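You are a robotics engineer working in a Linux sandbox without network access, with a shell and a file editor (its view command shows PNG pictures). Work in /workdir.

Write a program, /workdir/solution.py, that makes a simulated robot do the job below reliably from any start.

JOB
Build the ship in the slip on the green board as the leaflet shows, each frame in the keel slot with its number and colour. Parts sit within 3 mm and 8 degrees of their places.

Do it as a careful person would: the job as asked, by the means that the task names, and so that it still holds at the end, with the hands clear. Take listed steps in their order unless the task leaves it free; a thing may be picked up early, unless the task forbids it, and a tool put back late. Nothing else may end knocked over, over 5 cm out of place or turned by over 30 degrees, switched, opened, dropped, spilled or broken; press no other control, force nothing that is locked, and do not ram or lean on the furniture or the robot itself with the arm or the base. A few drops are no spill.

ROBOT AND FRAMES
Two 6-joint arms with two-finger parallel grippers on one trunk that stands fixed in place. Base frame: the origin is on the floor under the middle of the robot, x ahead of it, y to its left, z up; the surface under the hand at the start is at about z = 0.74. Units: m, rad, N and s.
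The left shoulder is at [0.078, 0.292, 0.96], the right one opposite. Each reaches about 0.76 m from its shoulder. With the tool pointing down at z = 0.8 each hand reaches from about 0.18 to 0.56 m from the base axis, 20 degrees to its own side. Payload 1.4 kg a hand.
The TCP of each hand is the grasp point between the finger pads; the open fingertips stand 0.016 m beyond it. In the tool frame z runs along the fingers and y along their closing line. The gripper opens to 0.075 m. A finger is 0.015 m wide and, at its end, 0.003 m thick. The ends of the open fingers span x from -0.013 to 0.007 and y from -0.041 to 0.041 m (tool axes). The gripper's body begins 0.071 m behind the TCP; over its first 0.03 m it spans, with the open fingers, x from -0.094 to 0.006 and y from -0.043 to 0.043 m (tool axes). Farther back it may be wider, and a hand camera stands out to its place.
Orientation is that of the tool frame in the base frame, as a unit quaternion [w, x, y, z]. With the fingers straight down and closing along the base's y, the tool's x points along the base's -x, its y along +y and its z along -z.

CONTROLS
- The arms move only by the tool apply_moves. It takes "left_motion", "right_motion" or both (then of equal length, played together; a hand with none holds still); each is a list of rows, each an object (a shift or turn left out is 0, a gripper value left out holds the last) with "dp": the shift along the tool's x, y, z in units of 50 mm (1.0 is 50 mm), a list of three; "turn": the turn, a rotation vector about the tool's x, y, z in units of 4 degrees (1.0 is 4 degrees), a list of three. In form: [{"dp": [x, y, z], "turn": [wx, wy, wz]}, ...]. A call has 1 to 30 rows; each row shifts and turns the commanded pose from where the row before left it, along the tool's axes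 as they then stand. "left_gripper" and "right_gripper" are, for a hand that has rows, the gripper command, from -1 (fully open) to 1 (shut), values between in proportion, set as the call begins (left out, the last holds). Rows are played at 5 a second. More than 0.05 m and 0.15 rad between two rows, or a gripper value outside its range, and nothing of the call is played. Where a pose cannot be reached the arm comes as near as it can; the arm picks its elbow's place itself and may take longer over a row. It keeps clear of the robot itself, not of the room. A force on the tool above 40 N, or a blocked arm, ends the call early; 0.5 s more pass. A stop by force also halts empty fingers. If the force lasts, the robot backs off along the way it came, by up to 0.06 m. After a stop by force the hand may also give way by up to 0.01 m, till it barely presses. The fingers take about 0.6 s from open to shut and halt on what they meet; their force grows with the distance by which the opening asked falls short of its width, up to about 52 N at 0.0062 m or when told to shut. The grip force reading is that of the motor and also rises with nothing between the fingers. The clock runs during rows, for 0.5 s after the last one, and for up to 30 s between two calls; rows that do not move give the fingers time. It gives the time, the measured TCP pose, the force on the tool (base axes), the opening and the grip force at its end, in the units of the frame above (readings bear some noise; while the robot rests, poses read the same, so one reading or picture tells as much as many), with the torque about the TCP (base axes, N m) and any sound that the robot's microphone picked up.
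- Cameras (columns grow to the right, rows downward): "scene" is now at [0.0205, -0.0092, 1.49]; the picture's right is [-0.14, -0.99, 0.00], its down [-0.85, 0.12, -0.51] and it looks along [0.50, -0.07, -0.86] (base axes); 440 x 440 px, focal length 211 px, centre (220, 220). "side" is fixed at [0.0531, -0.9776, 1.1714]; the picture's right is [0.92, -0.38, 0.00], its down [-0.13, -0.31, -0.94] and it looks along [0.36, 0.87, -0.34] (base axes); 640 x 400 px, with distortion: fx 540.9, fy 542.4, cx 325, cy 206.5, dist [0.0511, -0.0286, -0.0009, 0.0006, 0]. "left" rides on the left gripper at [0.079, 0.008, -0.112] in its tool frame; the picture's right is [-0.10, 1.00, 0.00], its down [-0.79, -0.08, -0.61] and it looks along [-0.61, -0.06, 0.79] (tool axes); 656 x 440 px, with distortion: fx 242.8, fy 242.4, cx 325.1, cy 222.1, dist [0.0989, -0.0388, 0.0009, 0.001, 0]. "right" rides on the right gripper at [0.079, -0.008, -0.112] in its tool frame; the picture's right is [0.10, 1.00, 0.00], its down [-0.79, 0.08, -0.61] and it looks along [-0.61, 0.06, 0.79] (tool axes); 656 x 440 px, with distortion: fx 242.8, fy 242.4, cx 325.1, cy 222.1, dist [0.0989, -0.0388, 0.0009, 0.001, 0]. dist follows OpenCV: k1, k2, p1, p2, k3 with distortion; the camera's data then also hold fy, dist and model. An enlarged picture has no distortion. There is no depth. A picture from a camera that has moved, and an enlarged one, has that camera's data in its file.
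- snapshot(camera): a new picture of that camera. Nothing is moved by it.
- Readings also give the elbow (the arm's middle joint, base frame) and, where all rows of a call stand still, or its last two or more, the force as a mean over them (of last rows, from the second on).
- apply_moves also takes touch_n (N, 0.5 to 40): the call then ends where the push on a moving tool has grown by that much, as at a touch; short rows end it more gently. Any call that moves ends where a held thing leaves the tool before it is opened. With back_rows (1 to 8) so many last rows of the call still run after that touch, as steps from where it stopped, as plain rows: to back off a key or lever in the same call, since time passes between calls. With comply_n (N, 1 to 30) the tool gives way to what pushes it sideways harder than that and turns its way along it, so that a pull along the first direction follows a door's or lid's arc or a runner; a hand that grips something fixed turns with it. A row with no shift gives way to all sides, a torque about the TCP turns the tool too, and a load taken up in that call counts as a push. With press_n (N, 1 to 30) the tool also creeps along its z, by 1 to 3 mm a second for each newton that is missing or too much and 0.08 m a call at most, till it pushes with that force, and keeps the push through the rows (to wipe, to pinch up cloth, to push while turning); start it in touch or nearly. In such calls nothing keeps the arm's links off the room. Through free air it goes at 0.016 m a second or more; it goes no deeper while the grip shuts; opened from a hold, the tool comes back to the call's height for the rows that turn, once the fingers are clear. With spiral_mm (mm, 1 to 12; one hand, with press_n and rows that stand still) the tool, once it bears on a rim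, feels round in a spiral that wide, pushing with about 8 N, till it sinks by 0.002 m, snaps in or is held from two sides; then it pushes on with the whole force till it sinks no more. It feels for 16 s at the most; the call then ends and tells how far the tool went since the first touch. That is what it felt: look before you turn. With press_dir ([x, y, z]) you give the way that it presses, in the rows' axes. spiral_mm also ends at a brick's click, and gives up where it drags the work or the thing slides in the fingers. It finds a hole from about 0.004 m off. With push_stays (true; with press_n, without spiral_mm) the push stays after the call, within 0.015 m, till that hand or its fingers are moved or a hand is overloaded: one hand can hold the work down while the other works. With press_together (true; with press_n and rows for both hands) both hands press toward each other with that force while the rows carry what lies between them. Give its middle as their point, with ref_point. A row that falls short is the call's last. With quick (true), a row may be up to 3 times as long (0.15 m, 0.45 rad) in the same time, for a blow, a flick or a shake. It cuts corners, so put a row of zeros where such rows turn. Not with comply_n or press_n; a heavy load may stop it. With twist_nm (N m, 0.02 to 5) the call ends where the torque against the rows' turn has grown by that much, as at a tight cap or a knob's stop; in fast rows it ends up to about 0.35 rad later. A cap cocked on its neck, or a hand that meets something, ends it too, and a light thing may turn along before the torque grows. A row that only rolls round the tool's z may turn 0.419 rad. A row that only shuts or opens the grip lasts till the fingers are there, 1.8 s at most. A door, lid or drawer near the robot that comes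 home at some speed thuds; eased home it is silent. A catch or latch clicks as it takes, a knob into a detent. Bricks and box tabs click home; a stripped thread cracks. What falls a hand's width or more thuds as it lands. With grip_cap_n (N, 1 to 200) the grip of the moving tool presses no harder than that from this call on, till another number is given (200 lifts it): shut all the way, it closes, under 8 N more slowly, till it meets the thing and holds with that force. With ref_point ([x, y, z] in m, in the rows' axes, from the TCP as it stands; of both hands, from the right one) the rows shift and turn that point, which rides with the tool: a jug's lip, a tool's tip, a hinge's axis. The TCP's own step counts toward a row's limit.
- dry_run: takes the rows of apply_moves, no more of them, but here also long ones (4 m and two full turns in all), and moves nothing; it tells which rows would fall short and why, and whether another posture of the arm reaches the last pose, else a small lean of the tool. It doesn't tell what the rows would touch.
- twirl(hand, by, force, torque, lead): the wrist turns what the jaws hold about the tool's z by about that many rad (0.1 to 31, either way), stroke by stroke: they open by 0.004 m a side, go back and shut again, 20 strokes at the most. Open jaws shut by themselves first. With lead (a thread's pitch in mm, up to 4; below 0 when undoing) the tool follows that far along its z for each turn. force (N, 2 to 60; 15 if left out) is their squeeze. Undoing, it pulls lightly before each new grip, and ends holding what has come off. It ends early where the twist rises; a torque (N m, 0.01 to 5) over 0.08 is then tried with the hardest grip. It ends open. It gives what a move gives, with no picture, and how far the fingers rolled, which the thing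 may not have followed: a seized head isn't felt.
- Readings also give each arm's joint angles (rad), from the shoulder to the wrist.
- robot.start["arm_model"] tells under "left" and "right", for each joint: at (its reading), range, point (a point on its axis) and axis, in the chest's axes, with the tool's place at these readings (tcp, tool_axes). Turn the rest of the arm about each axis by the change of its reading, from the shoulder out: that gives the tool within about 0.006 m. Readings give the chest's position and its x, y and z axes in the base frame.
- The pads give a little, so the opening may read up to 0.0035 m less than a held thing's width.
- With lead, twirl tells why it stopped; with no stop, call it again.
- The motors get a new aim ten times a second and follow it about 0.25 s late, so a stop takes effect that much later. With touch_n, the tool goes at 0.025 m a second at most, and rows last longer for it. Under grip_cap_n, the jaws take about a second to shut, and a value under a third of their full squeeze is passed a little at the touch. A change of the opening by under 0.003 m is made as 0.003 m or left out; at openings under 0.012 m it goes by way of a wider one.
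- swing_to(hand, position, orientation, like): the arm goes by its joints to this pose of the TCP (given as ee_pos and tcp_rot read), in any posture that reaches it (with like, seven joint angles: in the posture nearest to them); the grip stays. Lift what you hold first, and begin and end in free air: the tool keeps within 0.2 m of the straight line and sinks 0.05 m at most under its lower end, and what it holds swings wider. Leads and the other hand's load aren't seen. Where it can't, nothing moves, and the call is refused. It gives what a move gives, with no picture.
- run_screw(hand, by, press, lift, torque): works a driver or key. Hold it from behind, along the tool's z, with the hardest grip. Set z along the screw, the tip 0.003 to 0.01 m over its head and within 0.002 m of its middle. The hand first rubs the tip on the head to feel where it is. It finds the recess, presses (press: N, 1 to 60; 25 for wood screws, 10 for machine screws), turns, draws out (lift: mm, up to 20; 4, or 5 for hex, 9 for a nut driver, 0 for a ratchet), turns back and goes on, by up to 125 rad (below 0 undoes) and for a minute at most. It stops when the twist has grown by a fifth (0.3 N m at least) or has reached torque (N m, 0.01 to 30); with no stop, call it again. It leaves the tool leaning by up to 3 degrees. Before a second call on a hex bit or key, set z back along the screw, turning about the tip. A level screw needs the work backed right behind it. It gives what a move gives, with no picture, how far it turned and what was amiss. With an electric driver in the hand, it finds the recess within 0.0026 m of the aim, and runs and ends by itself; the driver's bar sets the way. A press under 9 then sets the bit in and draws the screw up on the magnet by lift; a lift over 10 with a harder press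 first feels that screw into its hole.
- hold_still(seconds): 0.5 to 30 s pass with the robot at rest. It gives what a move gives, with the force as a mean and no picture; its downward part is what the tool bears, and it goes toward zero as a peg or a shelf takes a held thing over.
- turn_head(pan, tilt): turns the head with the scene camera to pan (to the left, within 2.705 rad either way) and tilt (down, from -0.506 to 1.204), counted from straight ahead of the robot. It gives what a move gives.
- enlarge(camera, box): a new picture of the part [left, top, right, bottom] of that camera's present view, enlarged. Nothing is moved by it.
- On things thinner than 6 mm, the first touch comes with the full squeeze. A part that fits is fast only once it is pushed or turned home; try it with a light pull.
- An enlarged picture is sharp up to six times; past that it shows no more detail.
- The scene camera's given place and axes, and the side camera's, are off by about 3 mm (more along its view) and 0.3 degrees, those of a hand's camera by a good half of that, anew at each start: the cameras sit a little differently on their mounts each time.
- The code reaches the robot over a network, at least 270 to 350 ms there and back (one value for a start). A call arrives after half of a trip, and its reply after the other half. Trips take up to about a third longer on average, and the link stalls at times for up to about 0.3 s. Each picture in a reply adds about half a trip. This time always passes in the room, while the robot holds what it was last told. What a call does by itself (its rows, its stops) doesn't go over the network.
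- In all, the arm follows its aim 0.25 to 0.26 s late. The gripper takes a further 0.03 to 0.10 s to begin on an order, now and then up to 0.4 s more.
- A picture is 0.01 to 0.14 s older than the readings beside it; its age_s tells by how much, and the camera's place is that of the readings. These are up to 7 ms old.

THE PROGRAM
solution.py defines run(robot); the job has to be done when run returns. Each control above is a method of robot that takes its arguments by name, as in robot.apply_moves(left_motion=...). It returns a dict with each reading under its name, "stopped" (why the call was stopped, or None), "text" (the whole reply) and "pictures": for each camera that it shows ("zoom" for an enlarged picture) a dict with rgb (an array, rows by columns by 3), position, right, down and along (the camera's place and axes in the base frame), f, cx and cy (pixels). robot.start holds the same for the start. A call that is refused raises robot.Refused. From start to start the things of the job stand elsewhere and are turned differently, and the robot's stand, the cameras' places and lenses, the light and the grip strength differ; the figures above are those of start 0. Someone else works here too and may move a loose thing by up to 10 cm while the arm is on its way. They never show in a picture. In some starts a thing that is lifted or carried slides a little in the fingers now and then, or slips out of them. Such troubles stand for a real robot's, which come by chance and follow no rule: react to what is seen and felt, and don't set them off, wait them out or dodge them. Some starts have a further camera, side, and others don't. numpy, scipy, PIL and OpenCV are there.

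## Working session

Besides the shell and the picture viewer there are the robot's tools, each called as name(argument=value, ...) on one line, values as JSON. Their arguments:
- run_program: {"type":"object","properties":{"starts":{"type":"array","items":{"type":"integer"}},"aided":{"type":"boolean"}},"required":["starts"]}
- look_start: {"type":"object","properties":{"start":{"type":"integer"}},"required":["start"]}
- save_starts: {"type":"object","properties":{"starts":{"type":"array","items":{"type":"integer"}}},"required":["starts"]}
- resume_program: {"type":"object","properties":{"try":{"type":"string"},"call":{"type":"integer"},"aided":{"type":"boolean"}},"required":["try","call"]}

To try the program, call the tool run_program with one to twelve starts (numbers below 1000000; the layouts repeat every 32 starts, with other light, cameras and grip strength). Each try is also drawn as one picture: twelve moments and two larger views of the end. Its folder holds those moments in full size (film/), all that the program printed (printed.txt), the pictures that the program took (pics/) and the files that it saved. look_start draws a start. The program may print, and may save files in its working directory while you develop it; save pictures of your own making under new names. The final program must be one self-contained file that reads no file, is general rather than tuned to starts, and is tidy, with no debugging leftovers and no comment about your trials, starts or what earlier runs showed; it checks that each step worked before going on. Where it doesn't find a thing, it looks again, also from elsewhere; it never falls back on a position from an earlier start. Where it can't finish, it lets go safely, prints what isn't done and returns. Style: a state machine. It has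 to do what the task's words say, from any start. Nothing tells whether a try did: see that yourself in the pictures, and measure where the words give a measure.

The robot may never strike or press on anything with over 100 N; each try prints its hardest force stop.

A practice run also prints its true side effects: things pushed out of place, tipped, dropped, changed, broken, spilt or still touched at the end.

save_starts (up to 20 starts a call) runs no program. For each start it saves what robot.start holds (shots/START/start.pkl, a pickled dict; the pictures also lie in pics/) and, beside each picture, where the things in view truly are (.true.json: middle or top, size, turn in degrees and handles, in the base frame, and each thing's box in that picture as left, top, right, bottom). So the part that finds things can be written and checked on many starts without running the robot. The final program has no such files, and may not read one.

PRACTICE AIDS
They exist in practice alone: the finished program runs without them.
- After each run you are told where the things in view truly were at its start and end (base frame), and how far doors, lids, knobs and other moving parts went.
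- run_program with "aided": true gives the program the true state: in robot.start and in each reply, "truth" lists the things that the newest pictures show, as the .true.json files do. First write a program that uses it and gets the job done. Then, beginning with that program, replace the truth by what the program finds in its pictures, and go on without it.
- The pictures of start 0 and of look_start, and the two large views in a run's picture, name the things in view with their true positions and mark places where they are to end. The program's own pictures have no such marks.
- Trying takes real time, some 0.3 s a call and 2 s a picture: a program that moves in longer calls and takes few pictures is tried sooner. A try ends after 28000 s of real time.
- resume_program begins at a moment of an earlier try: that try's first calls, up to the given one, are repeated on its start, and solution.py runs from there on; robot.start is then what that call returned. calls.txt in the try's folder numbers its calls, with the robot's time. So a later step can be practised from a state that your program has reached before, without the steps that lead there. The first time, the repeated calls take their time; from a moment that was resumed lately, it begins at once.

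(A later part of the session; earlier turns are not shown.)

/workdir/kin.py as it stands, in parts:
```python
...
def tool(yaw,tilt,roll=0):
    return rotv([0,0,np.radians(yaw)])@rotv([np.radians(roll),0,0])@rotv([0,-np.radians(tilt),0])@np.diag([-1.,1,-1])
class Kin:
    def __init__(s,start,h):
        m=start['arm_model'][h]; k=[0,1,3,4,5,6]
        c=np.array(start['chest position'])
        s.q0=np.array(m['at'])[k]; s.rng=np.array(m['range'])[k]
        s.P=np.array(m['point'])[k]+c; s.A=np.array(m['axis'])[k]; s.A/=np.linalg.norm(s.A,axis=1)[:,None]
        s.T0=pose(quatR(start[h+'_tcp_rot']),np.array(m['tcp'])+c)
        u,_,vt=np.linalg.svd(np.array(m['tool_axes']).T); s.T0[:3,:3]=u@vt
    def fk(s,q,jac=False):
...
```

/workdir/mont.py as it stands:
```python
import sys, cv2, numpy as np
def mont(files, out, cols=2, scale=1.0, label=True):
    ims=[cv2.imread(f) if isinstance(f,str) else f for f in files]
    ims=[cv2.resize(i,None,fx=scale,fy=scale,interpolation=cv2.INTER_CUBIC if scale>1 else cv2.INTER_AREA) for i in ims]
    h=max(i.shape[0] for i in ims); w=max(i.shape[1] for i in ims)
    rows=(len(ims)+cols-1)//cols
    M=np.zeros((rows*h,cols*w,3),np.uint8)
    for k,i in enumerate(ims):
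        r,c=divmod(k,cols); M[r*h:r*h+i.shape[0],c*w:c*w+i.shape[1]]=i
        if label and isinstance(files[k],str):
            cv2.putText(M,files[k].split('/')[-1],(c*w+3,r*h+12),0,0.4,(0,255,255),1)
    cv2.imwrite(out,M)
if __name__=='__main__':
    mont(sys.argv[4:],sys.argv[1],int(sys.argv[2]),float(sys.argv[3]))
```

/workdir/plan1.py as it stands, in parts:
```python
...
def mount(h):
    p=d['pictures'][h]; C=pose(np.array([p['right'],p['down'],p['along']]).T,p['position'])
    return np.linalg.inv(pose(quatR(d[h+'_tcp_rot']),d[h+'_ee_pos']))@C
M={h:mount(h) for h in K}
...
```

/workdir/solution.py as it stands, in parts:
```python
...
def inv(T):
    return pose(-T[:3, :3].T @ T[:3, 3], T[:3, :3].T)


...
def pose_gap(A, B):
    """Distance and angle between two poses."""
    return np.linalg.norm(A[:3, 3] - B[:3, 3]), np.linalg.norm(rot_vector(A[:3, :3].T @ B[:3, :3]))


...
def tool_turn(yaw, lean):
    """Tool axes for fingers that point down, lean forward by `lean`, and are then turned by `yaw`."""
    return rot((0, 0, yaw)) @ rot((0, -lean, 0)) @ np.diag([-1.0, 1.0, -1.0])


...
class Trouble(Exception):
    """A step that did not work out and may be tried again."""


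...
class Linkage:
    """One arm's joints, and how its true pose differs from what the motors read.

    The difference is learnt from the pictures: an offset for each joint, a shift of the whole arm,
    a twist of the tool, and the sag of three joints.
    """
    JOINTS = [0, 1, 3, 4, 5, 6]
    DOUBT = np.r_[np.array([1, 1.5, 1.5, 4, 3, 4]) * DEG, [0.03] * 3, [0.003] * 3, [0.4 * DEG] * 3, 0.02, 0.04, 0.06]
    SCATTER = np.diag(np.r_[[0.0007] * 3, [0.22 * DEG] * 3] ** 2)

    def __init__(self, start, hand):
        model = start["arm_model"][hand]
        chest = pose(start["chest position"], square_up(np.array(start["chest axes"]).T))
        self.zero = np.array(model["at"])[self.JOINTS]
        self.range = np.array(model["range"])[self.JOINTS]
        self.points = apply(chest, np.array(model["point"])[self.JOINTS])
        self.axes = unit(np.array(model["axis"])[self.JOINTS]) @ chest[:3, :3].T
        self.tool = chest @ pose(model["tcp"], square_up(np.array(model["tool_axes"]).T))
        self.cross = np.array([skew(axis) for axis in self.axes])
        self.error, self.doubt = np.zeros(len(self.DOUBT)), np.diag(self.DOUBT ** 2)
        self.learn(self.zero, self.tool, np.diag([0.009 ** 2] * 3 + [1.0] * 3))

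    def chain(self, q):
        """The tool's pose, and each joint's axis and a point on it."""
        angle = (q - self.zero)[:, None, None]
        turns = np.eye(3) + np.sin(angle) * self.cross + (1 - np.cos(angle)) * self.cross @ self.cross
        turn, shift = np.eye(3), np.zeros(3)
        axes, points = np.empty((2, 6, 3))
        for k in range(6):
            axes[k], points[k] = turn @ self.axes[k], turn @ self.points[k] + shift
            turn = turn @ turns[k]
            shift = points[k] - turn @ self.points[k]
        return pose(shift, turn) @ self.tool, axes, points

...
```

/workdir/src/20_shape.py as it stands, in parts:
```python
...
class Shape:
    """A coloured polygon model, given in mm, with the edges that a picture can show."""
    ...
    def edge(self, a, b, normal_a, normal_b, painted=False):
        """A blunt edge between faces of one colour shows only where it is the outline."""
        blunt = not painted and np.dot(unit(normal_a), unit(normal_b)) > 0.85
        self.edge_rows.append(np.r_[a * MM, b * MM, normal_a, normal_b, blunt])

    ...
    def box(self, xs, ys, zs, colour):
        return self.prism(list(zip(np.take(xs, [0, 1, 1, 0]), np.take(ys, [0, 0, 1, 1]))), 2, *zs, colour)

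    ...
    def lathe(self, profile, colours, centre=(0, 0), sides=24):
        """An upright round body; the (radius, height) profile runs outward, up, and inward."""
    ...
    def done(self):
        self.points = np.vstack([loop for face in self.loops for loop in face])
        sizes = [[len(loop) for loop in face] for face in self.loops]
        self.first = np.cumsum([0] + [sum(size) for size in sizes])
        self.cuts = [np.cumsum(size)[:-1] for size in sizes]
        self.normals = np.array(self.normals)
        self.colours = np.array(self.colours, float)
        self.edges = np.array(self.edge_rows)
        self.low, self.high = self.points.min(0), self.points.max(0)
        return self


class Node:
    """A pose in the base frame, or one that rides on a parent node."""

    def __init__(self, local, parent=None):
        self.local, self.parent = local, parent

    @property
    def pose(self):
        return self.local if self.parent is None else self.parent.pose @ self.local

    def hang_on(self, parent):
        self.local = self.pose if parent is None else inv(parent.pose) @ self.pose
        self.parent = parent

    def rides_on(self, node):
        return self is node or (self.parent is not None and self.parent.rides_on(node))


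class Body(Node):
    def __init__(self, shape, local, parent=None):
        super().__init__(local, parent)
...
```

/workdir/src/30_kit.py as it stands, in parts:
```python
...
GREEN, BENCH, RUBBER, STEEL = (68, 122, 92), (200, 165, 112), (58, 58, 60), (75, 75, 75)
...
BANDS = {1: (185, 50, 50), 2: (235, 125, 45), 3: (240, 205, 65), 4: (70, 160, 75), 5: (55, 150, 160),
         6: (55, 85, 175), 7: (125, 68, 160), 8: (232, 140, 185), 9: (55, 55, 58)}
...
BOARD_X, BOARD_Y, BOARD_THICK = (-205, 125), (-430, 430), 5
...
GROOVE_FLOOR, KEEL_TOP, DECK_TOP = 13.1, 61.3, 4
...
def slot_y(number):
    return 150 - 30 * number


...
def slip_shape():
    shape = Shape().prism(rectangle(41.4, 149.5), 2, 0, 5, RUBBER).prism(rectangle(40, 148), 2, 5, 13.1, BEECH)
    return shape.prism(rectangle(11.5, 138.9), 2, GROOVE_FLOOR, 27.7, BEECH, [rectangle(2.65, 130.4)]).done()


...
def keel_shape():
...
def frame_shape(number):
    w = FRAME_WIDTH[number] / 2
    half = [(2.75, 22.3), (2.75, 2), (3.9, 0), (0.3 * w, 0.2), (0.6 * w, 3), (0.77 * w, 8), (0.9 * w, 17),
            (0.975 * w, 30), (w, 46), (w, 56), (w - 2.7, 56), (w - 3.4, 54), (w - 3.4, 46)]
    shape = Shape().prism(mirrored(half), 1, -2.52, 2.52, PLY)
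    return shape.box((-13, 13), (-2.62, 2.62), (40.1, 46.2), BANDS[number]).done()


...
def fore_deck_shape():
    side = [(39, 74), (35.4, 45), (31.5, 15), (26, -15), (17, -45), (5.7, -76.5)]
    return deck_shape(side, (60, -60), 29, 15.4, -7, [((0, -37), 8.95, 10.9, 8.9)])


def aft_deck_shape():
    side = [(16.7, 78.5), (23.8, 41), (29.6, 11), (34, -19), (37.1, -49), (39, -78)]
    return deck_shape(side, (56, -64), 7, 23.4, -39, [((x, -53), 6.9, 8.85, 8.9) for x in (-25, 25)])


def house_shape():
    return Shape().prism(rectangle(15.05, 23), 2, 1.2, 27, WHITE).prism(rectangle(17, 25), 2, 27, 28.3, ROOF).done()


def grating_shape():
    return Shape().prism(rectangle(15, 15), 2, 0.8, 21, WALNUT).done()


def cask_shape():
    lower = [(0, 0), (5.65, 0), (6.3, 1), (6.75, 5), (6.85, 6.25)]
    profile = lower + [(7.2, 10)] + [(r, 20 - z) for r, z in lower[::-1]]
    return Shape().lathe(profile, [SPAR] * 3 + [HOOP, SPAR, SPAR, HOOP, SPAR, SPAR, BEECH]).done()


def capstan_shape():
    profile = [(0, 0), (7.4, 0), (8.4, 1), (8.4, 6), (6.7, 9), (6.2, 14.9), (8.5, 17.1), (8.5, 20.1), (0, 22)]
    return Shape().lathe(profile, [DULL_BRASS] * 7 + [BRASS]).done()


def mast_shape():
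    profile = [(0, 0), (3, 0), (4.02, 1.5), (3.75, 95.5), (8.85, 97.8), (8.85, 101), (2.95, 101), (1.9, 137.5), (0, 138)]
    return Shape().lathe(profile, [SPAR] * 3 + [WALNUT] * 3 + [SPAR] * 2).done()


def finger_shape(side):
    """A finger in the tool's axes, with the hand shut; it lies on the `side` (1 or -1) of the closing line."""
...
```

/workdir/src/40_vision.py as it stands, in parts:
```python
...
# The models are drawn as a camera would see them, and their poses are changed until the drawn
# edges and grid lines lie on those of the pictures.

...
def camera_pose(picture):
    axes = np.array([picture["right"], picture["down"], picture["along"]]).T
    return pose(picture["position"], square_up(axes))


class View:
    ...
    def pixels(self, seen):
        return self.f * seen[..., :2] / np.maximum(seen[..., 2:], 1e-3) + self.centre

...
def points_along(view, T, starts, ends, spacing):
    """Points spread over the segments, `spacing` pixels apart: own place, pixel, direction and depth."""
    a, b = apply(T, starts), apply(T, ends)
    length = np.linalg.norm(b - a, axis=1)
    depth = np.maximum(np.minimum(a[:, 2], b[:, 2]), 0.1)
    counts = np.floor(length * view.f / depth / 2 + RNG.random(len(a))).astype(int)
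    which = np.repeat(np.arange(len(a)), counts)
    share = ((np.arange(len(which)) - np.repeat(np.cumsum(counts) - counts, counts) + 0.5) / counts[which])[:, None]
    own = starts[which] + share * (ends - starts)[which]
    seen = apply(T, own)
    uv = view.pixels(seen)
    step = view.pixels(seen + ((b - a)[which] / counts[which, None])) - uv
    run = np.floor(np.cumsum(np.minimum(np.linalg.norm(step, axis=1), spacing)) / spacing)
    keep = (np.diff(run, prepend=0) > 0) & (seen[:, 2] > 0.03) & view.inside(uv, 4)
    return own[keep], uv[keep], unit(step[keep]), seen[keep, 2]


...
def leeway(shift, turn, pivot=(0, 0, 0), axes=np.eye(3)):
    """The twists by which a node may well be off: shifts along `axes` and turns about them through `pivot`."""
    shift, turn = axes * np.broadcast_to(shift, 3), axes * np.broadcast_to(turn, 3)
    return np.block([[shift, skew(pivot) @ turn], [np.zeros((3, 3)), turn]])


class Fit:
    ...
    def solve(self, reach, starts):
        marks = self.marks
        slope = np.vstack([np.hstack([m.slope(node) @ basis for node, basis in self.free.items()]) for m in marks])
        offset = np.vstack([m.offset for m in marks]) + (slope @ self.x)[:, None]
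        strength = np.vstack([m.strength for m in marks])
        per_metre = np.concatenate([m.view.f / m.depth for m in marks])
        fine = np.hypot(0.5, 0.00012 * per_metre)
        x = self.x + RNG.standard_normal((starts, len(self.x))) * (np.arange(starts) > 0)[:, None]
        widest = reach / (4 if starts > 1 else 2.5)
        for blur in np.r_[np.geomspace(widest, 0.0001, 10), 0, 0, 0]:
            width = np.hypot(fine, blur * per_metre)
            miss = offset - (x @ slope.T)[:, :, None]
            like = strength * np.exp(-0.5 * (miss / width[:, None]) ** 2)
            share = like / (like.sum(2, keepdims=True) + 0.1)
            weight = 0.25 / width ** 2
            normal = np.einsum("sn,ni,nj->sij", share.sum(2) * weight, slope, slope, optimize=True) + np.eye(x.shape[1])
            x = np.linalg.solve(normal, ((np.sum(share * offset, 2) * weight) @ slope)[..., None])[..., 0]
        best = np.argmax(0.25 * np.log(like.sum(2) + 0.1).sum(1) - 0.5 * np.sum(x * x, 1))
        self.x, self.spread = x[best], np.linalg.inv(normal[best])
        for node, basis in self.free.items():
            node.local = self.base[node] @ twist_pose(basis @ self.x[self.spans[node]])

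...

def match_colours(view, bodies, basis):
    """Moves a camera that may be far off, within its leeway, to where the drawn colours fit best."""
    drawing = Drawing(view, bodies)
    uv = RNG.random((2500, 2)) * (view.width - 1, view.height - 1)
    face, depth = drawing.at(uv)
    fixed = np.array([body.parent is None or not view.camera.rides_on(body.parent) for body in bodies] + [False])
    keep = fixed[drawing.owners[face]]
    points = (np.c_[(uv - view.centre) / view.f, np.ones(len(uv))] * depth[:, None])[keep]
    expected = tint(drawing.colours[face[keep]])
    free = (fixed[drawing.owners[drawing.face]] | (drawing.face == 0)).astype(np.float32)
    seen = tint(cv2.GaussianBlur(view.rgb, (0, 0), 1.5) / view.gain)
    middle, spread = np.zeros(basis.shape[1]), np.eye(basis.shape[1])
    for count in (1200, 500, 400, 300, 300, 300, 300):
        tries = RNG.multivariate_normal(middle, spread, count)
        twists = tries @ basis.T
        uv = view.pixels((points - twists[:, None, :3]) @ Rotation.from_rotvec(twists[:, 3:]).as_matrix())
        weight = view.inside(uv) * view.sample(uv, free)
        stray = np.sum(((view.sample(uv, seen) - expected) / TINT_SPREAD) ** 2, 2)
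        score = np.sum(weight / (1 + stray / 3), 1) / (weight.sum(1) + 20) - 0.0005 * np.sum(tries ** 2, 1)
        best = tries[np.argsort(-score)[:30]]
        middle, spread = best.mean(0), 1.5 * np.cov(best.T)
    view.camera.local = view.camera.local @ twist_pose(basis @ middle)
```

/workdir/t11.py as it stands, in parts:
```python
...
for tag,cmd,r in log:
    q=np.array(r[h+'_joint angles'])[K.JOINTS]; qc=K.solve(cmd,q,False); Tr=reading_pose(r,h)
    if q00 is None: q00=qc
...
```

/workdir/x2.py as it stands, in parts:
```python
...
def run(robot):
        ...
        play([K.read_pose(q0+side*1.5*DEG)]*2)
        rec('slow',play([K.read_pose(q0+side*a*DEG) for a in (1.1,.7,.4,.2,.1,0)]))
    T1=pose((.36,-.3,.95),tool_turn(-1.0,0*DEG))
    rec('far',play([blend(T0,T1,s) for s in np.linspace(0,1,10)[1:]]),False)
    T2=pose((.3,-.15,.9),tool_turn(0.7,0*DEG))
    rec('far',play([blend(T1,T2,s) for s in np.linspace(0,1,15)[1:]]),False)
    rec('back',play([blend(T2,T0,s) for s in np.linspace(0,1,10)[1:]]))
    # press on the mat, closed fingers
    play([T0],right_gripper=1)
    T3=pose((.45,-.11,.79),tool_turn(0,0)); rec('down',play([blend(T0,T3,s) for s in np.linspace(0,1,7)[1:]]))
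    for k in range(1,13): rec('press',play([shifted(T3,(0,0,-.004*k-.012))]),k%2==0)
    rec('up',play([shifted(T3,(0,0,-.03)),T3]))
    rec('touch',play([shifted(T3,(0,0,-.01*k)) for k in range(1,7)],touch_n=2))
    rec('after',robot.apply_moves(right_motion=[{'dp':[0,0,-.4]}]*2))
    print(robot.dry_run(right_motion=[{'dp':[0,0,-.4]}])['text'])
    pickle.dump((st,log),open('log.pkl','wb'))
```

```bash
cd /workdir
cat > src/10_base.py <<'EOF'
import itertools
from collections import namedtuple

import cv2
import numpy as np
from numpy.linalg import inv, norm
from scipy.spatial.transform import Rotation

MM = 0.001
DEG = np.pi / 180
HANDS = ("left", "right")
RNG = np.random.default_rng(0)


class Trouble(Exception):
    """A step that did not work out and may be tried again."""


# ----------------------------------------------------------------------------- geometry
# Poses are 4 x 4 matrices. Most of these helpers also take stacks of their arguments.

def skew(v):
    return np.cross(np.eye(3), np.asarray(v, float)[..., None, :])


def rot(vector):
    k, angle = skew(vector), norm(vector, axis=-1)[..., None, None]
    return np.eye(3) + np.sinc(angle / np.pi) * k + 0.5 * np.sinc(angle / (2 * np.pi)) ** 2 * k @ k


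def rot_vector(matrix):
    return Rotation.from_matrix(matrix).as_rotvec()


def pose(place=(0, 0, 0), turn=np.eye(3)):
    out = np.zeros(np.broadcast_shapes(np.shape(place)[:-1], turn.shape[:-2]) + (4, 4))
    out[..., :3, :3], out[..., :3, 3], out[..., 3, 3] = turn, place, 1
    return out


def flat_pose(x, y, z, yaw=0.0):
    return pose((x, y, z), rot((0, 0, yaw)))


def apply(T, points):
    shift = T[:3, 3] if T.ndim == 2 else T[..., None, :3, 3]
    return np.asarray(points) @ np.swapaxes(T[..., :3, :3], -1, -2) + shift


def shifted(T, shift):
    return pose(shift) @ T


def raised(T, height):
    return shifted(T, (0, 0, height))


def turned_about(point, vector):
    return pose(point, rot(vector)) @ pose(-np.asarray(point))


def twist_pose(twist):
    return pose(twist[..., :3], rot(twist[..., 3:]))


def pose_twist(T):
    return np.concatenate([T[..., :3, 3], rot_vector(T[..., :3, :3])], -1)


def pose_gap(A, B):
    """Distance and angle between two poses."""
    twist = pose_twist(inv(A) @ B)
    return norm(twist[..., :3], axis=-1), norm(twist[..., 3:], axis=-1)


def blend(A, B, shares):
    return A @ twist_pose(np.multiply.outer(shares, pose_twist(inv(A) @ B)))


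def square_up(matrix):
    u, _, vt = np.linalg.svd(matrix)
    return u @ vt


def unit(v):
    return v / (norm(v, axis=-1, keepdims=True) + 1e-12)


def yaw_of(T):
    return np.arctan2(T[1, 0], T[0, 0])


def tilt_of(T):
    return np.arccos(np.clip(T[2, 2], -1, 1))


def tool_turn(yaw, lean):
    """Tool axes for fingers that point down, lean forward by `lean`, and are then turned by `yaw`."""
    return rot((0, 0, yaw)) @ rot((0, -lean, 0)) @ np.diag([-1.0, 1.0, -1.0])


def thinned(points, spacing):
    return points[np.unique(np.rint(points / spacing), axis=0, return_index=True)[1]]


EOF
python3 - <<'EOF'
s=open('src/20_shape.py').read()
s=s.replace('''        self.low, self.high = self.points.min(0), self.points.max(0)
        return self
''','''        self.low, self.high = self.points.min(0), self.points.max(0)
        self.corners = np.array(list(itertools.product(*zip(self.low, self.high))))
        self.middle = (self.low + self.high) / 2
        return self

    def surface(self, spacing):
        """Points spread evenly over the faces, and the face of each."""
        points, faces = [], []
        for index, (loops, normal) in enumerate(zip(self.loops, self.normals)):
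            along = unit(loops[0][1] - loops[0][0])
            axes = np.array([along, np.cross(normal, along)])
            flat = [((loop - loops[0][0]) @ axes.T / spacing).astype(np.float32) for loop in loops]
            ranges = [np.arange(low + RNG.random(), high) for low, high in zip(flat[0].min(0), flat[0].max(0))]
            for spot in itertools.product(*ranges):
                if sum(cv2.pointPolygonTest(ring, spot, False) > 0 for ring in flat) % 2:
                    points.append(loops[0][0] + spacing * np.array(spot) @ axes)
                    faces.append(index)
        return np.array(points), np.array(faces)

    def skin(self, spacing):
        """Points on the edges and faces, for telling whether the shape would touch something."""
        beads = [np.linspace(edge[:3], edge[3:6], 2 + int(norm(edge[3:6] - edge[:3]) / spacing)) for edge in self.edges]
        return thinned(np.vstack(beads + [self.surface(1.5 * spacing)[0]]), 0.7 * spacing)
''')
s=s.replace("""        self.local = self.pose if parent is None else inv(parent.pose) @ self.pose
        self.parent = parent
""","""        self.put(self.pose, parent)

    def put(self, T, parent):
        self.local, self.parent = T if parent is None else inv(parent.pose) @ T, parent
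""")
open('src/20_shape.py','w').write(s)
s=open('src/30_kit.py').read()
s+='''def palm_shape():
    """The gripper behind its fingers, with the camera on its rod, in the tool's axes."""
    shape = Shape().box((-94, 6), (-48, 48), (-86, -62), STEEL).box((-96, -72), (-14, 14), (-108, -86), STEEL)
    shape.lathe([(0, -195), (30, -195), (30, -86), (0, -86)], STEEL, (-44, 0), 10)
    return shape.box((-15, 68), (-10, 10), (-126, -118), STEEL).box((66, 100), (-21, 21), (-138, -104), STEEL).done()


def shelf_shape():
    """The beam that carries the robot's arms, in the base frame."""
    return Shape().box((-140, 164), (-437, 437), (818, 860), RUBBER).done()


# How each kind of part is handled, in mm and degrees.
#   spots    points in the part where the pads may close on it
#   widths   the part's width between the pads, for each direction of the tool in which it may be taken
#   lean     the tool's best lean
#   turns    how many turns about its z leave the part looking the same
#   ends     the y of the two ends that have to find their way in, or 0 for a short part
#   gates    heights of the leading and the trailing end over the seat, from clear of it to home
#   play     shifts and turns by which it can move in its seat
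Kind = namedtuple("Kind", "spots widths lean turns ends gates play")
ALL_ROUND = range(0, 360, 15)
KEEL = Kind([(0, y, 49) for y in (0, -15, 15, -45, 45)], {90: 5, 270: 5}, 5, 1, (-128, 128),
            [(18, 32), (10, 24), (3, 17), (0, 8), (0, 0)], (0.2, 0.4, 0.2, 0.05, 0.7, 0.05))
FRAME = Kind([(x, 0, 40) for x in (-14, -17, -20, -23, 14, 17, 20, 23)], {0: 5, 180: 5}, 25, 1, (0, 0),
             [(50, 50), (40, 40), (27, 27), (16, 16), (0, 0)], (0.3, 0.3, 0.3, 1, 1, 3))
DECK_GATES, DECK_PLAY = [(12.5, 19), (5, 12), (3, 5), (0, 0)], (0.3, 0.4, 0.3, 0.1, 1, 0.2)
AFT_DECK = Kind([(0, -39, 16.5)], dict.fromkeys(ALL_ROUND, 15), 10, 1, (-64, 56), DECK_GATES, DECK_PLAY)
FORE_DECK = Kind([(0, -7, 16.5)], dict.fromkeys(ALL_ROUND, 15), 10, 1, (-60, 60), DECK_GATES, DECK_PLAY)
BOX_GATES, BOX_PLAY = [(12.5, 12.5), (4, 4), (0, 0)], (0.3, 0.3, 0.3, 0.3, 0.3, 1)
HOUSE = Kind([(0, 0, 23)], {0: 50, 90: 34, 180: 50, 270: 34}, 10, 2, (0, 0), BOX_GATES, BOX_PLAY)
GRATING = Kind([(0, 0, 20)], dict.fromkeys((0, 90, 180, 270), 30), 5, 4, (0, 0), BOX_GATES, BOX_PLAY)
PEG_GATES, PEG_PLAY = [(8.5, 8.5), (1.5, 1.5), (0, 0)], (0.4, 0.4, 0.3, 1, 1, 0)
CASK = Kind([(0, 0, 16.5)], dict.fromkeys(ALL_ROUND, 14), 10, 24, (0, 0), PEG_GATES, PEG_PLAY)
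CAPSTAN = Kind([(0, 0, 17)], dict.fromkeys(ALL_ROUND, 17), 10, 24, (0, 0), PEG_GATES, PEG_PLAY)
MAST = Kind([(0, 0, 116)], dict.fromkeys(ALL_ROUND, 5), 10, 24, (0, 0),
            [(19.5, 19.5), (11, 11), (0, 0)], (0.3, 0.3, 0.3, 1, 1, 0))
LEANS = np.arange(-42, 61, 7)
PAD = np.array([-1, 0, 9]) * MM                          # the middle of the pads, in the tool's axes


class Part(Body):
    """A part of the kit. It is to end at `seat` on its `host`, in the leaflet's step `step`."""

    def __init__(self, name, step, kind, shape, host, seat):
        super().__init__(shape, pose())
        self.name, self.step, self.kind, self.host = name, step, kind, host
        self.seat = pose(np.array(seat) * MM)
        self.found = self.seated = False
        self.failures = 0
        self.skin = shape.skin(0.006)
        self.surface, self.faces = shape.surface(norm(shape.high - shape.low) / 28)
        self.round = kind.turns > 4
        spots = np.array(kind.spots, float) * MM
        self.spots = spots[np.abs(spots[:, 0]) < shape.high[0] - 0.004 * (spots[:, 0] != 0)]
        self.widths = np.array(list(kind.widths.values())) * MM
        turns = np.array([[tool_turn(yaw * DEG, lean * DEG) for lean in LEANS] for yaw in kind.widths])
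        self.grips = pose(self.spots[:, None, None], turns) @ pose(-PAD)

    def play(self):
        play = np.array(self.kind.play)
        return leeway(play[:3] * MM, play[3:] * DEG)

    def twins(self, T):
        """The poses in which the part looks just as it does at T."""
        return T @ pose(turn=rot(np.outer(np.arange(self.kind.turns) * 2 * np.pi / self.kind.turns, (0, 0, 1))))

    def nearest_twin(self, T):
        """The twin of T that is turned most nearly as the part now is."""
        step = 1e-6 if self.round else 2 * np.pi / self.kind.turns
        return T @ flat_pose(0, 0, 0, step * np.round(yaw_of(inv(T) @ self.pose) / step))


def kit(slip):
    """All parts, in the leaflet's order."""
    keel = Part("keel", 2, KEEL, keel_shape(), slip, (0, 0, GROOVE_FLOOR))
    frames = [Part(f"frame {n}", 3 + (n > 5), FRAME, frame_shape(n), keel, (0, slot_y(n), 15.4)) for n in BANDS]
    aft = Part("aft deck", 5, AFT_DECK, aft_deck_shape(), keel, (0, 79, KEEL_TOP))
    fore = Part("fore deck", 5, FORE_DECK, fore_deck_shape(), keel, (0, -75, KEEL_TOP))
    return [keel, *frames, aft, fore,
            Part("deckhouse", 6, HOUSE, house_shape(), aft, (0, 7, DECK_TOP)),
            Part("grating", 6, GRATING, grating_shape(), fore, (0, 29, DECK_TOP)),
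            Part("far cask", 7, CASK, cask_shape(), aft, (25, -53, DECK_TOP)),
            Part("near cask", 7, CASK, cask_shape(), aft, (-25, -53, DECK_TOP)),
            Part("capstan", 7, CAPSTAN, capstan_shape(), fore, (0, -37, DECK_TOP)),
            Part("aft mast", 8, MAST, mast_shape(), aft, (0, -39, DECK_TOP)),
            Part("fore mast", 8, MAST, mast_shape(), fore, (0, -7, DECK_TOP))]


'''
open('src/30_kit.py','w').write(s)
s=open('src/40_vision.py').read()
s=s.replace('np.linalg.norm','norm').replace('np.linalg.inv','inv').lstrip('\n')
s=s.replace("fixed = np.array([body.parent is None or not view.camera.rides_on(body.parent) for body in bodies] + [False])","fixed = np.array([not body.rides_on(tool) for body in bodies] + [False])")
s=s.replace('''def match_colours(view, bodies, basis):
    """Moves a camera that may be far off, within its leeway, to where the drawn colours fit best."""
''','''def match_colours(view, bodies, tool, basis):
    """Moves a tool that may be far off, within its leeway, until its camera sees the drawn colours."""
''')
s=s.replace("""        twists = tries @ basis.T
        uv = view.pixels((points - twists[:, None, :3]) @ Rotation.from_rotvec(twists[:, 3:]).as_matrix())
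""","""        uv = view.pixels(apply(inv(twist_pose(tries @ basis.T) @ mount) @ mount, points))
""")
s=s.replace("middle, spread = np.zeros(basis.shape[1]), np.eye(basis.shape[1])","mount, middle, spread = view.camera.local, np.zeros(6), np.eye(6)")
s=s.replace("    view.camera.local = view.camera.local @ twist_pose(basis @ middle)","    tool.local = tool.local @ twist_pose(basis @ middle)")
open('src/40_vision.py','w').write(s)
EOF
cat > src/50_arm.py <<'EOF'
# ----------------------------------------------------------------------------- arms

def reading_pose(reply, hand):
    w, x, y, z = reply[hand + "_tcp_rot"]
    return pose(reply[hand + "_ee_pos"], Rotation.from_quat([x, y, z, w]).as_matrix())


class Linkage:
    """One arm's joints, and how its true pose differs from what the motors read.

    The difference is learnt from the pictures: an offset for each joint, a shift of the whole arm,
    a twist of the tool, and the sag of three joints.
    """
    JOINTS = [0, 1, 3, 4, 5, 6]
    DOUBT = np.r_[np.array([1, 1.5, 1.5, 4, 3, 4]) * DEG, [0.03] * 3, [0.003] * 3, [0.4 * DEG] * 3, 0.02, 0.04, 0.06]
    SCATTER = np.diag(np.r_[[0.001] * 3, [0.25 * DEG] * 3] ** 2)

    def __init__(self, start, hand):
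        model = start["arm_model"][hand]
        chest = pose(start["chest position"], square_up(np.array(start["chest axes"]).T))
        self.zero = np.array(model["at"])[self.JOINTS]
        self.low, self.high = np.array(model["range"])[self.JOINTS].T
        self.points = apply(chest, np.array(model["point"])[self.JOINTS])
        self.axes = unit(np.array(model["axis"])[self.JOINTS]) @ chest[:3, :3].T
        self.tool = chest @ pose(model["tcp"], square_up(np.array(model["tool_axes"]).T))
        self.cross = skew(self.axes)
        self.error, self.doubt = np.zeros(len(self.DOUBT)), np.diag(self.DOUBT ** 2)
        self.learn(self.zero, self.tool, np.diag([0.009 ** 2] * 3 + [1.0] * 3))

    def chain(self, q):
        """The tool's pose, and each joint's axis and a point on it."""
        angle = (q - self.zero)[..., None, None]
        turns = np.eye(3) + np.sin(angle) * self.cross + (1 - np.cos(angle)) * (self.cross @ self.cross)
        links = pose(self.points - (turns @ self.points[..., None])[..., 0], turns)
        frames = np.stack(list(itertools.accumulate(np.moveaxis(links, -3, 0), np.matmul)), -3)
        axes = (frames[..., :3, :3] @ self.axes[..., None])[..., 0]
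        points = (frames[..., :3, :3] @ self.points[..., None])[..., 0] + frames[..., :3, 3]
        return frames[..., 5, :, :] @ self.tool, axes, points

    def read_pose(self, q):
        return self.chain(q)[0]

    def true_chain(self, q, error):
        T, axes, points = self.chain(q)
        levers = (points[..., 5:, :] + T[..., None, :3, 3]) / 2 - points[..., 1:4, :]
        bent = q + error[..., :6]
        bent[..., 1:4] += error[..., 15:] * np.cross(axes[..., 1:4, :], levers)[..., 2]
        T, axes, points = self.chain(bent)
        return shifted(T, error[..., 6:9]) @ twist_pose(error[..., 9:15]), axes, points + error[..., None, 6:9]

    def true_pose(self, q):
        return self.true_chain(q, self.error)[0]

    def sensitivity(self, q):
        nudged = self.true_chain(q, self.error + 1e-5 * np.eye(len(self.error)))[0]
        return pose_twist(inv(self.true_pose(q)) @ nudged).T / 1e-5

    def pose_doubt(self, q):
        slope = self.sensitivity(q)
        return slope @ self.doubt @ slope.T + self.SCATTER

    def learn(self, q, seen, covariance):
        slope = self.sensitivity(q)
        gain = self.doubt @ slope.T @ inv(slope @ self.doubt @ slope.T + covariance + self.SCATTER)
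        self.error = self.error + gain @ pose_twist(inv(self.true_pose(q)) @ seen)
        self.doubt = self.doubt - gain @ slope @ self.doubt + np.diag((0.004 * self.DOUBT) ** 2)

    def seeds(self, goals):
        """Postures to start from, with the elbow up and the wrist unflipped."""
        way = goals[:, :3, 3] - 0.15 * goals[:, :3, 2] - 0.044 * goals[:, :3, 0] - self.points[0]
        q = np.tile([0, 0.4, 1.6, 0.9, np.pi / 2, 0], (len(goals), 1))
        q[:, 0] = np.arctan2(way[:, 1], way[:, 0]) * self.axes[0, 2]
        twist = inv(self.read_pose(q)) @ goals
        roll = np.arctan2(twist[:, 1, 0] - twist[:, 0, 1], twist[:, 0, 0] + twist[:, 1, 1])
        q[:, 5] = np.clip(roll * (self.axes[5] @ self.tool[:3, 2]), self.low[5], self.high[5])
        return q

    def solve(self, goals, seeds=None, true=True):
        """For a stack of tool poses, the joint readings that come nearest, and which of them get there."""
        q = self.seeds(goals) if seeds is None else np.array(np.broadcast_to(seeds, (len(goals), 6)))
        weight, size, active = np.array([1, 1, 1, 0.2, 0.2, 0.2]), np.full(len(q), np.inf), np.arange(len(q))
        for step in range(30):
            T, axes, points = self.true_chain(q[active], self.error) if true else self.chain(q[active])
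            miss = weight * np.c_[(goals[active] - T)[:, :3, 3], rot_vector((goals[active] @ inv(T))[:, :3, :3])]
            last, size[active] = size[active], norm(miss, axis=1)
            going = (size[active] > 2e-5) & ((step < 6) | (size[active] < 0.95 * last))
            active, miss = active[going], miss[going]
            if not len(active):
                break
            slope = np.concatenate([np.cross(axes, T[:, None, :3, 3] - points), axes], 2)[going] * weight
            damping = (1e-5 + 0.1 * size[active, None, None] ** 2) * np.eye(6)
            change = np.linalg.solve(slope @ slope.swapaxes(1, 2) + damping, slope @ miss[..., None])[..., 0]
            change /= np.maximum(1, 2 * np.abs(change).max(1, keepdims=True))
            q[active] = np.clip(q[active] + change, self.low, self.high)
        return q, size < 2e-4


class Arm:
    """One arm with its hand and camera: where it is, and the calls that move it."""
    FULL_OPENING = 0.075

    def __init__(self, robot, hand):
        self.robot, self.hand, self.side = robot, hand, 1 if hand == "left" else -1
        self.linkage = Linkage(robot.start, hand)
        self.lens = robot.start["pictures"][hand]
        self.tool = Node(pose())
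        self.camera = Node(inv(reading_pose(robot.start, hand)) @ camera_pose(self.lens), self.tool)
        self.fingers = [Body(finger_shape(side), pose(), self.tool) for side in (1, -1)]
        self.finger_skins = [np.vstack([fine[fine[:, 2] > -0.01], finger.shape.skin(0.008)])
                             for finger in self.fingers for fine in [finger.shape.skin(0.003)]]
        self.palm_skin = palm_shape().skin(0.013)
        self.drift = pose()                 # what the last picture showed beyond the linkage's model
        self.fresh = True                   # no picture has been taken since the last long move
        self.command = self.load = None
        self.parked = False
        self.read(robot.start)

    def read(self, reply):
        seed = np.array(reply[self.hand + "_joint angles"])[Linkage.JOINTS]
        self.q = self.linkage.solve(reading_pose(reply, self.hand)[None], seed, true=False)[0][0]
        self.width = reply[self.hand + "_grip_width"]
        self.tool.local = self.linkage.true_pose(self.q) @ self.drift
        for finger, side in zip(self.fingers, (1, -1)):
            finger.local = pose((0, side * self.width / 2, 0))

    def doubt(self):
        """The leeway of the tool's pose before a picture is fitted."""
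        if self.fresh:
            return 1.3 * np.linalg.cholesky(self.linkage.pose_doubt(self.q))
        return leeway(0.0008, 0.25 * DEG)

    def trust(self, covariance):
        """Takes over the tool's pose as a picture has just shown it."""
        if self.fresh:
            self.linkage.learn(self.q, self.tool.local, covariance)
        self.drift, self.fresh = inv(self.linkage.true_pose(self.q)) @ self.tool.local, False

    def skin(self, width):
        spread = [skin + (0, side * width / 2, 0) for skin, side in zip(self.finger_skins, (1, -1))]
        return np.vstack(spread + [self.palm_skin])

    def swing(self, T):
        """Goes to a pose by the robot's own means, after which its command is known exactly."""
        x, y, z, w = Rotation.from_matrix(T[:3, :3]).as_quat()
        reply = self.robot.swing_to(hand=self.hand, position=T[:3, 3].tolist(), orientation=[w, x, y, z])
        self.command, self.drift, self.fresh = T, pose(), True
        self.read(reply)

    def play(self, joints, opening=None):
        """One row for each of the postures; with an opening, the fingers are set as the rows begin."""
        self.parked = False
        for first in range(0, len(joints), 30):
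            poses = self.linkage.read_pose(joints[first:first + 30])
            steps = pose_twist(inv(np.concatenate([self.command[None], poses[:-1]])) @ poses)
            rows = [{"dp": (step[:3] / 0.05).tolist(), "turn": (step[3:] / (4 * DEG)).tolist()} for step in steps]
            call = {self.hand + "_motion": rows}
            if opening is not None:
                call[self.hand + "_gripper"] = float(1 - 2 * min(opening / self.FULL_OPENING, 1))
            reply = self.robot.apply_moves(**call)
            self.command = poses[-1]
            self.read(reply)
            if reply["stopped"]:
                self.command = reading_pose(reply, self.hand)
                raise Trouble(f"the {self.hand} arm was stopped: {reply['stopped']}")

    def aim(self):
        return self.linkage.solve(self.command[None], self.q, true=False)[0][0]

    def follow(self, postures, pace=1.0, opening=None):
        """Goes through postures that lie close together, starting and ending gently."""
        postures = np.vstack([self.aim(), postures])
        poses = self.linkage.read_pose(postures)
        shift, turn = pose_gap(poses[:-1], poses[1:])
        way = np.r_[0, np.cumsum(np.maximum(shift / 0.042, turn / 0.12) + 1e-9)] / pace
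        speeds = np.ones(int(way[-1]) + 3)
        speeds[[0, -2, -1]] = 0.45, 0.55, 0.2
        marks = np.cumsum(speeds) / speeds.sum() * way[-1]
        self.play(np.stack([np.interp(marks, way, joint) for joint in postures.T], 1), opening)

    def postures(self, poses):
        """Joint readings for tool poses near the present one."""
        q = self.linkage.solve(poses @ inv(self.drift), self.q)[0]
        if pose_gap(self.linkage.true_pose(q) @ self.drift, poses)[0].max() > 0.006:
            raise Trouble(f"the {self.hand} arm cannot reach that far")
        return q

    def glide(self, T, pace=0.2):
        """Commands a straight move to a pose of the tool."""
        start = self.linkage.true_pose(self.aim()) @ self.drift
        self.follow(self.postures(blend(start, T, np.linspace(0.2, 1, 5))), pace)

    def set_fingers(self, opening):
        self.play(np.tile(self.aim(), (4, 1)), opening)


EOF
cat > src/55_room.py <<'EOF'
# ----------------------------------------------------------------------------- room to move

class Relief:
    """The height of everything on the bench, grown by a row of margins, and the robot's own beam."""
    MARGINS = np.array([0, 1, 2, 3, 5, 8, 12, 18])
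    CORNER, SIZE = np.array([-0.1, -0.9]), (950, 1700)

    def __init__(self, board, bodies):
        x, y = np.ogrid[:self.SIZE[0], :self.SIZE[1]]
        x, y = x + (self.CORNER[0] - board[0, 3]) / MM, y + (self.CORNER[1] - board[1, 3]) / MM
        leaflet = np.clip(1.6 * (x - 150), 0, 270) * (np.abs(y) < 260)
        clutter = 50.0 * ((y < -590) | (y > 495))
        heights = (np.maximum(leaflet, clutter) + board[2, 3] / MM - BOARD_THICK).astype(np.float32)
        tops = []
        for body in bodies:
            T, shape = body.pose, body.shape
            for k in np.flatnonzero(shape.normals @ T[2, :3] > 0.01):
                points = apply(T, shape.points[shape.first[k]:shape.first[k + 1]])
                tops.append((points[:, 2].max() / MM, np.split((points[:, :2] - self.CORNER) / MM, shape.cuts[k])))
        drawn = np.zeros(self.SIZE, np.float32)
        for height, loops in sorted(tops, key=lambda top: top[0]):
            cv2.fillPoly(drawn, [np.rint(8 * loop[:, ::-1]).astype(np.int32) for loop in loops], height, shift=3)
        layers = [np.maximum(heights, drawn)]
        for grow in np.diff(self.MARGINS).tolist():
            disc = cv2.getStructuringElement(cv2.MORPH_ELLIPSE, (2 * grow + 1, 2 * grow + 1))
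            layers.append(cv2.dilate(layers[-1], disc) + grow)
        self.layers = cv2.merge(layers).reshape(-1, len(layers))

    def clearance(self, points):
        """For each set of points, the largest of the margins that it keeps, or -1, in mm."""
        cell = np.clip(np.rint((points[..., :2] - self.CORNER) / MM).astype(int), 0, np.array(self.SIZE) - 1)
        over = points[..., 2:].astype(np.float32) / MM > self.layers[cell[..., 0] * self.SIZE[1] + cell[..., 1]]
        return np.r_[-1, self.MARGINS][over.all(-2).sum(-1)]


SHELF = shelf_shape()


def robot_gap(points, joints):
    """For each set of points, how far it keeps from the beam and from the arm's own upper links, in mm."""
    beam = norm(np.maximum(np.maximum(SHELF.low - points, points - SHELF.high), 0), axis=-1)
    shoulder, upper = joints[..., 1:2, :], joints[..., 2:3, :] - joints[..., 1:2, :]
    share = np.clip(np.sum((points - shoulder) * upper, -1) / np.sum(upper ** 2, -1), -0.3, 1)
    link = norm(points - shoulder - share[..., None] * upper, axis=-1) - 0.045
    return np.minimum(beam, link).min(-1) / MM


def link_points(joints):
    """Points on the underside of the forearm and the wrist."""
    centres = np.stack([(joints[:, 2] + joints[:, 3]) / 2, joints[:, 3], joints[:, 4]], 1)
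    ring = 0.04 * np.array([(1, 0, -0.5), (-1, 0, -0.5), (0, 1, -0.5), (0, -1, -0.5), (0, 0, -1)])
    return (centres[:, :, None] + ring).reshape(len(joints), -1, 3)


def room_at(arm, q, skin, relief):
    """For each posture, the clearance from the things on the bench and from the robot itself."""
    T, _, joints = arm.linkage.true_chain(q, arm.linkage.error)
    points = apply(T, skin)
    return relief.clearance(np.concatenate([points, link_points(joints)], 1)), robot_gap(points, joints)


def strain(linkage, q):
    """How awkward each posture is: near full stretch or near a joint's stop."""
    joints = linkage.chain(q)[2]
    stretch = norm(joints[:, 3] - joints[:, 1], axis=1)
    spare = np.minimum(q - linkage.low, linkage.high - q).min(1)
    cost = np.maximum((stretch - 0.46) / 0.03, 0) ** 2 + np.maximum((0.25 - spare) / 0.1, 0) ** 2
    return np.where((stretch > 0.508) | (spare < 0.06), np.inf, cost)


def find_path(arm, goal, skin, relief):
    """Postures from the present one to `goal` that keep clear: straight, or lifted and bowed aside."""
    linkage, ends = arm.linkage, np.array([arm.q, goal])
    poses = linkage.true_pose(ends)
    tops = np.r_[np.arange(poses[:, 2, 3].min(), 1.06, 0.015), RNG.uniform(poses[:, 2, 3].min(), 1.06, 150)]
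    shifts = RNG.normal(0, 0.05, (len(tops), 2, 3)) * (np.arange(len(tops)) >= len(tops) - 150)[:, None, None]
    shifts[..., 2] = np.maximum(tops[:, None] - poses[:, 2, 3], 0)
    vias = linkage.solve(shifted(poses, shifts).reshape(-1, 4, 4), np.tile(ends, (len(tops), 1)))[0].reshape(-1, 2, 6)
    routes = np.concatenate([np.tile(ends[:1], (len(tops), 1, 1)), vias, np.tile(ends[1:], (len(tops), 1, 1))], 1)
    lengths = 0.5 * np.abs(np.diff(routes, axis=1)).max(2)
    end_room = room_at(arm, ends, skin, relief)
    for margin, robot_margin in ((18, 30), (12, 20), (5, 10)):
        for index in np.argsort(lengths.sum(1) + norm(shifts[..., :2], axis=2).sum(1)):
            way = np.r_[0, np.cumsum(lengths[index] + 1e-9)]
            marks = np.linspace(0, way[-1], 3 + int(way[-1] / 0.012))
            path = np.stack([np.interp(marks, way, joint) for joint in routes[index].T], 1)
            slack = np.maximum(np.c_[marks, way[-1] - marks] - 0.02, 0) * 150 - 2
            needs = [np.minimum((room + slack).min(1), most) for room, most in zip(end_room, (margin, robot_margin))]
            if all((room >= need[sample]).all() for sample in (slice(2, None, 5), slice(None))
                   for room, need in zip(room_at(arm, path[sample], skin, relief), needs)):
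                return path
    raise Trouble(f"there is no clear way for the {arm.hand} arm")


EOF
python3 - <<'EOF'
from dev import *
st=pickle.load(open('shots/1/start.pkl','rb'))
class R: start=st
t=time.time(); a=Arm(R,'right'); print(time.time()-t,len(a.skin(.02)),a.q)
t=time.time(); slip=Body(slip_shape(),pose((.52,-.036,.745))); P=kit(slip); print(time.time()-t,[(p.name,len(p.skin),len(p.surface),p.grips.shape[:3]) for p in P])
t=time.time(); rel=Relief(slip.pose,[slip]+P); print(time.time()-t)
G=(pose((.5,-.3,.745))@P[10].grips).reshape(-1,4,4); t=time.time(); q,ok=a.linkage.solve(G); print(time.time()-t,ok.sum(),len(ok))
t=time.time(); r=room_at(a,q[ok],a.skin(.025),rel); print(time.time()-t,r[0][:20],r[1][:5])
t=time.time(); p=find_path(a,q[ok][5],a.skin(.025),rel); print(time.time()-t,len(p))
EOF
```

```text
0.0222165584564209 1030 [-0.47  0.1   1.78  1.25  1.58 -0.47]
0.5131208896636963 [('keel', 1052, 262, (5, 2, 15)), ('frame 1', 179, 782, (8, 2, 15)), ('frame 2', 195, 736, (8, 2, 15)), ('frame 3', 225, 701, (8, 2, 15)), ('frame 4', 232, 641, (8, 2, 15)), ('frame 5', 236, 658, (8, 2, 15)), ('frame 6', 231, 678, (8, 2, 15)), ('frame 7', 206, 738, (8, 2, 15)), ('frame 8', 187, 761, (8, 2, 15)), ('frame 9', 143, 832, (4, 2, 15)), ('aft deck', 642, 677, (1, 24, 15)), ('fore deck', 534, 644, (1, 24, 15)), ('deckhouse', 207, 1861, (1, 4, 15)), ('grating', 108, 1500, (1, 4, 15)), ('far cask', 58, 1033, (1, 24, 15)), ('near cask', 57, 1007, (1, 24, 15)), ('capstan', 85, 1067, (1, 24, 15)), ('aft mast', 200, 212, (1, 24, 15)), ('fore mast', 217, 117, (1, 24, 15))]
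0.1230015754699707
0.014452219009399414 193 360
0.031656742095947266 [12 12 12 12 12 12  8  8  8  0 12 12 12 12 12 12  8  8  8  0] [116.61 162.95 193.83 203.39 189.04]
0.021210193634033203 50
```

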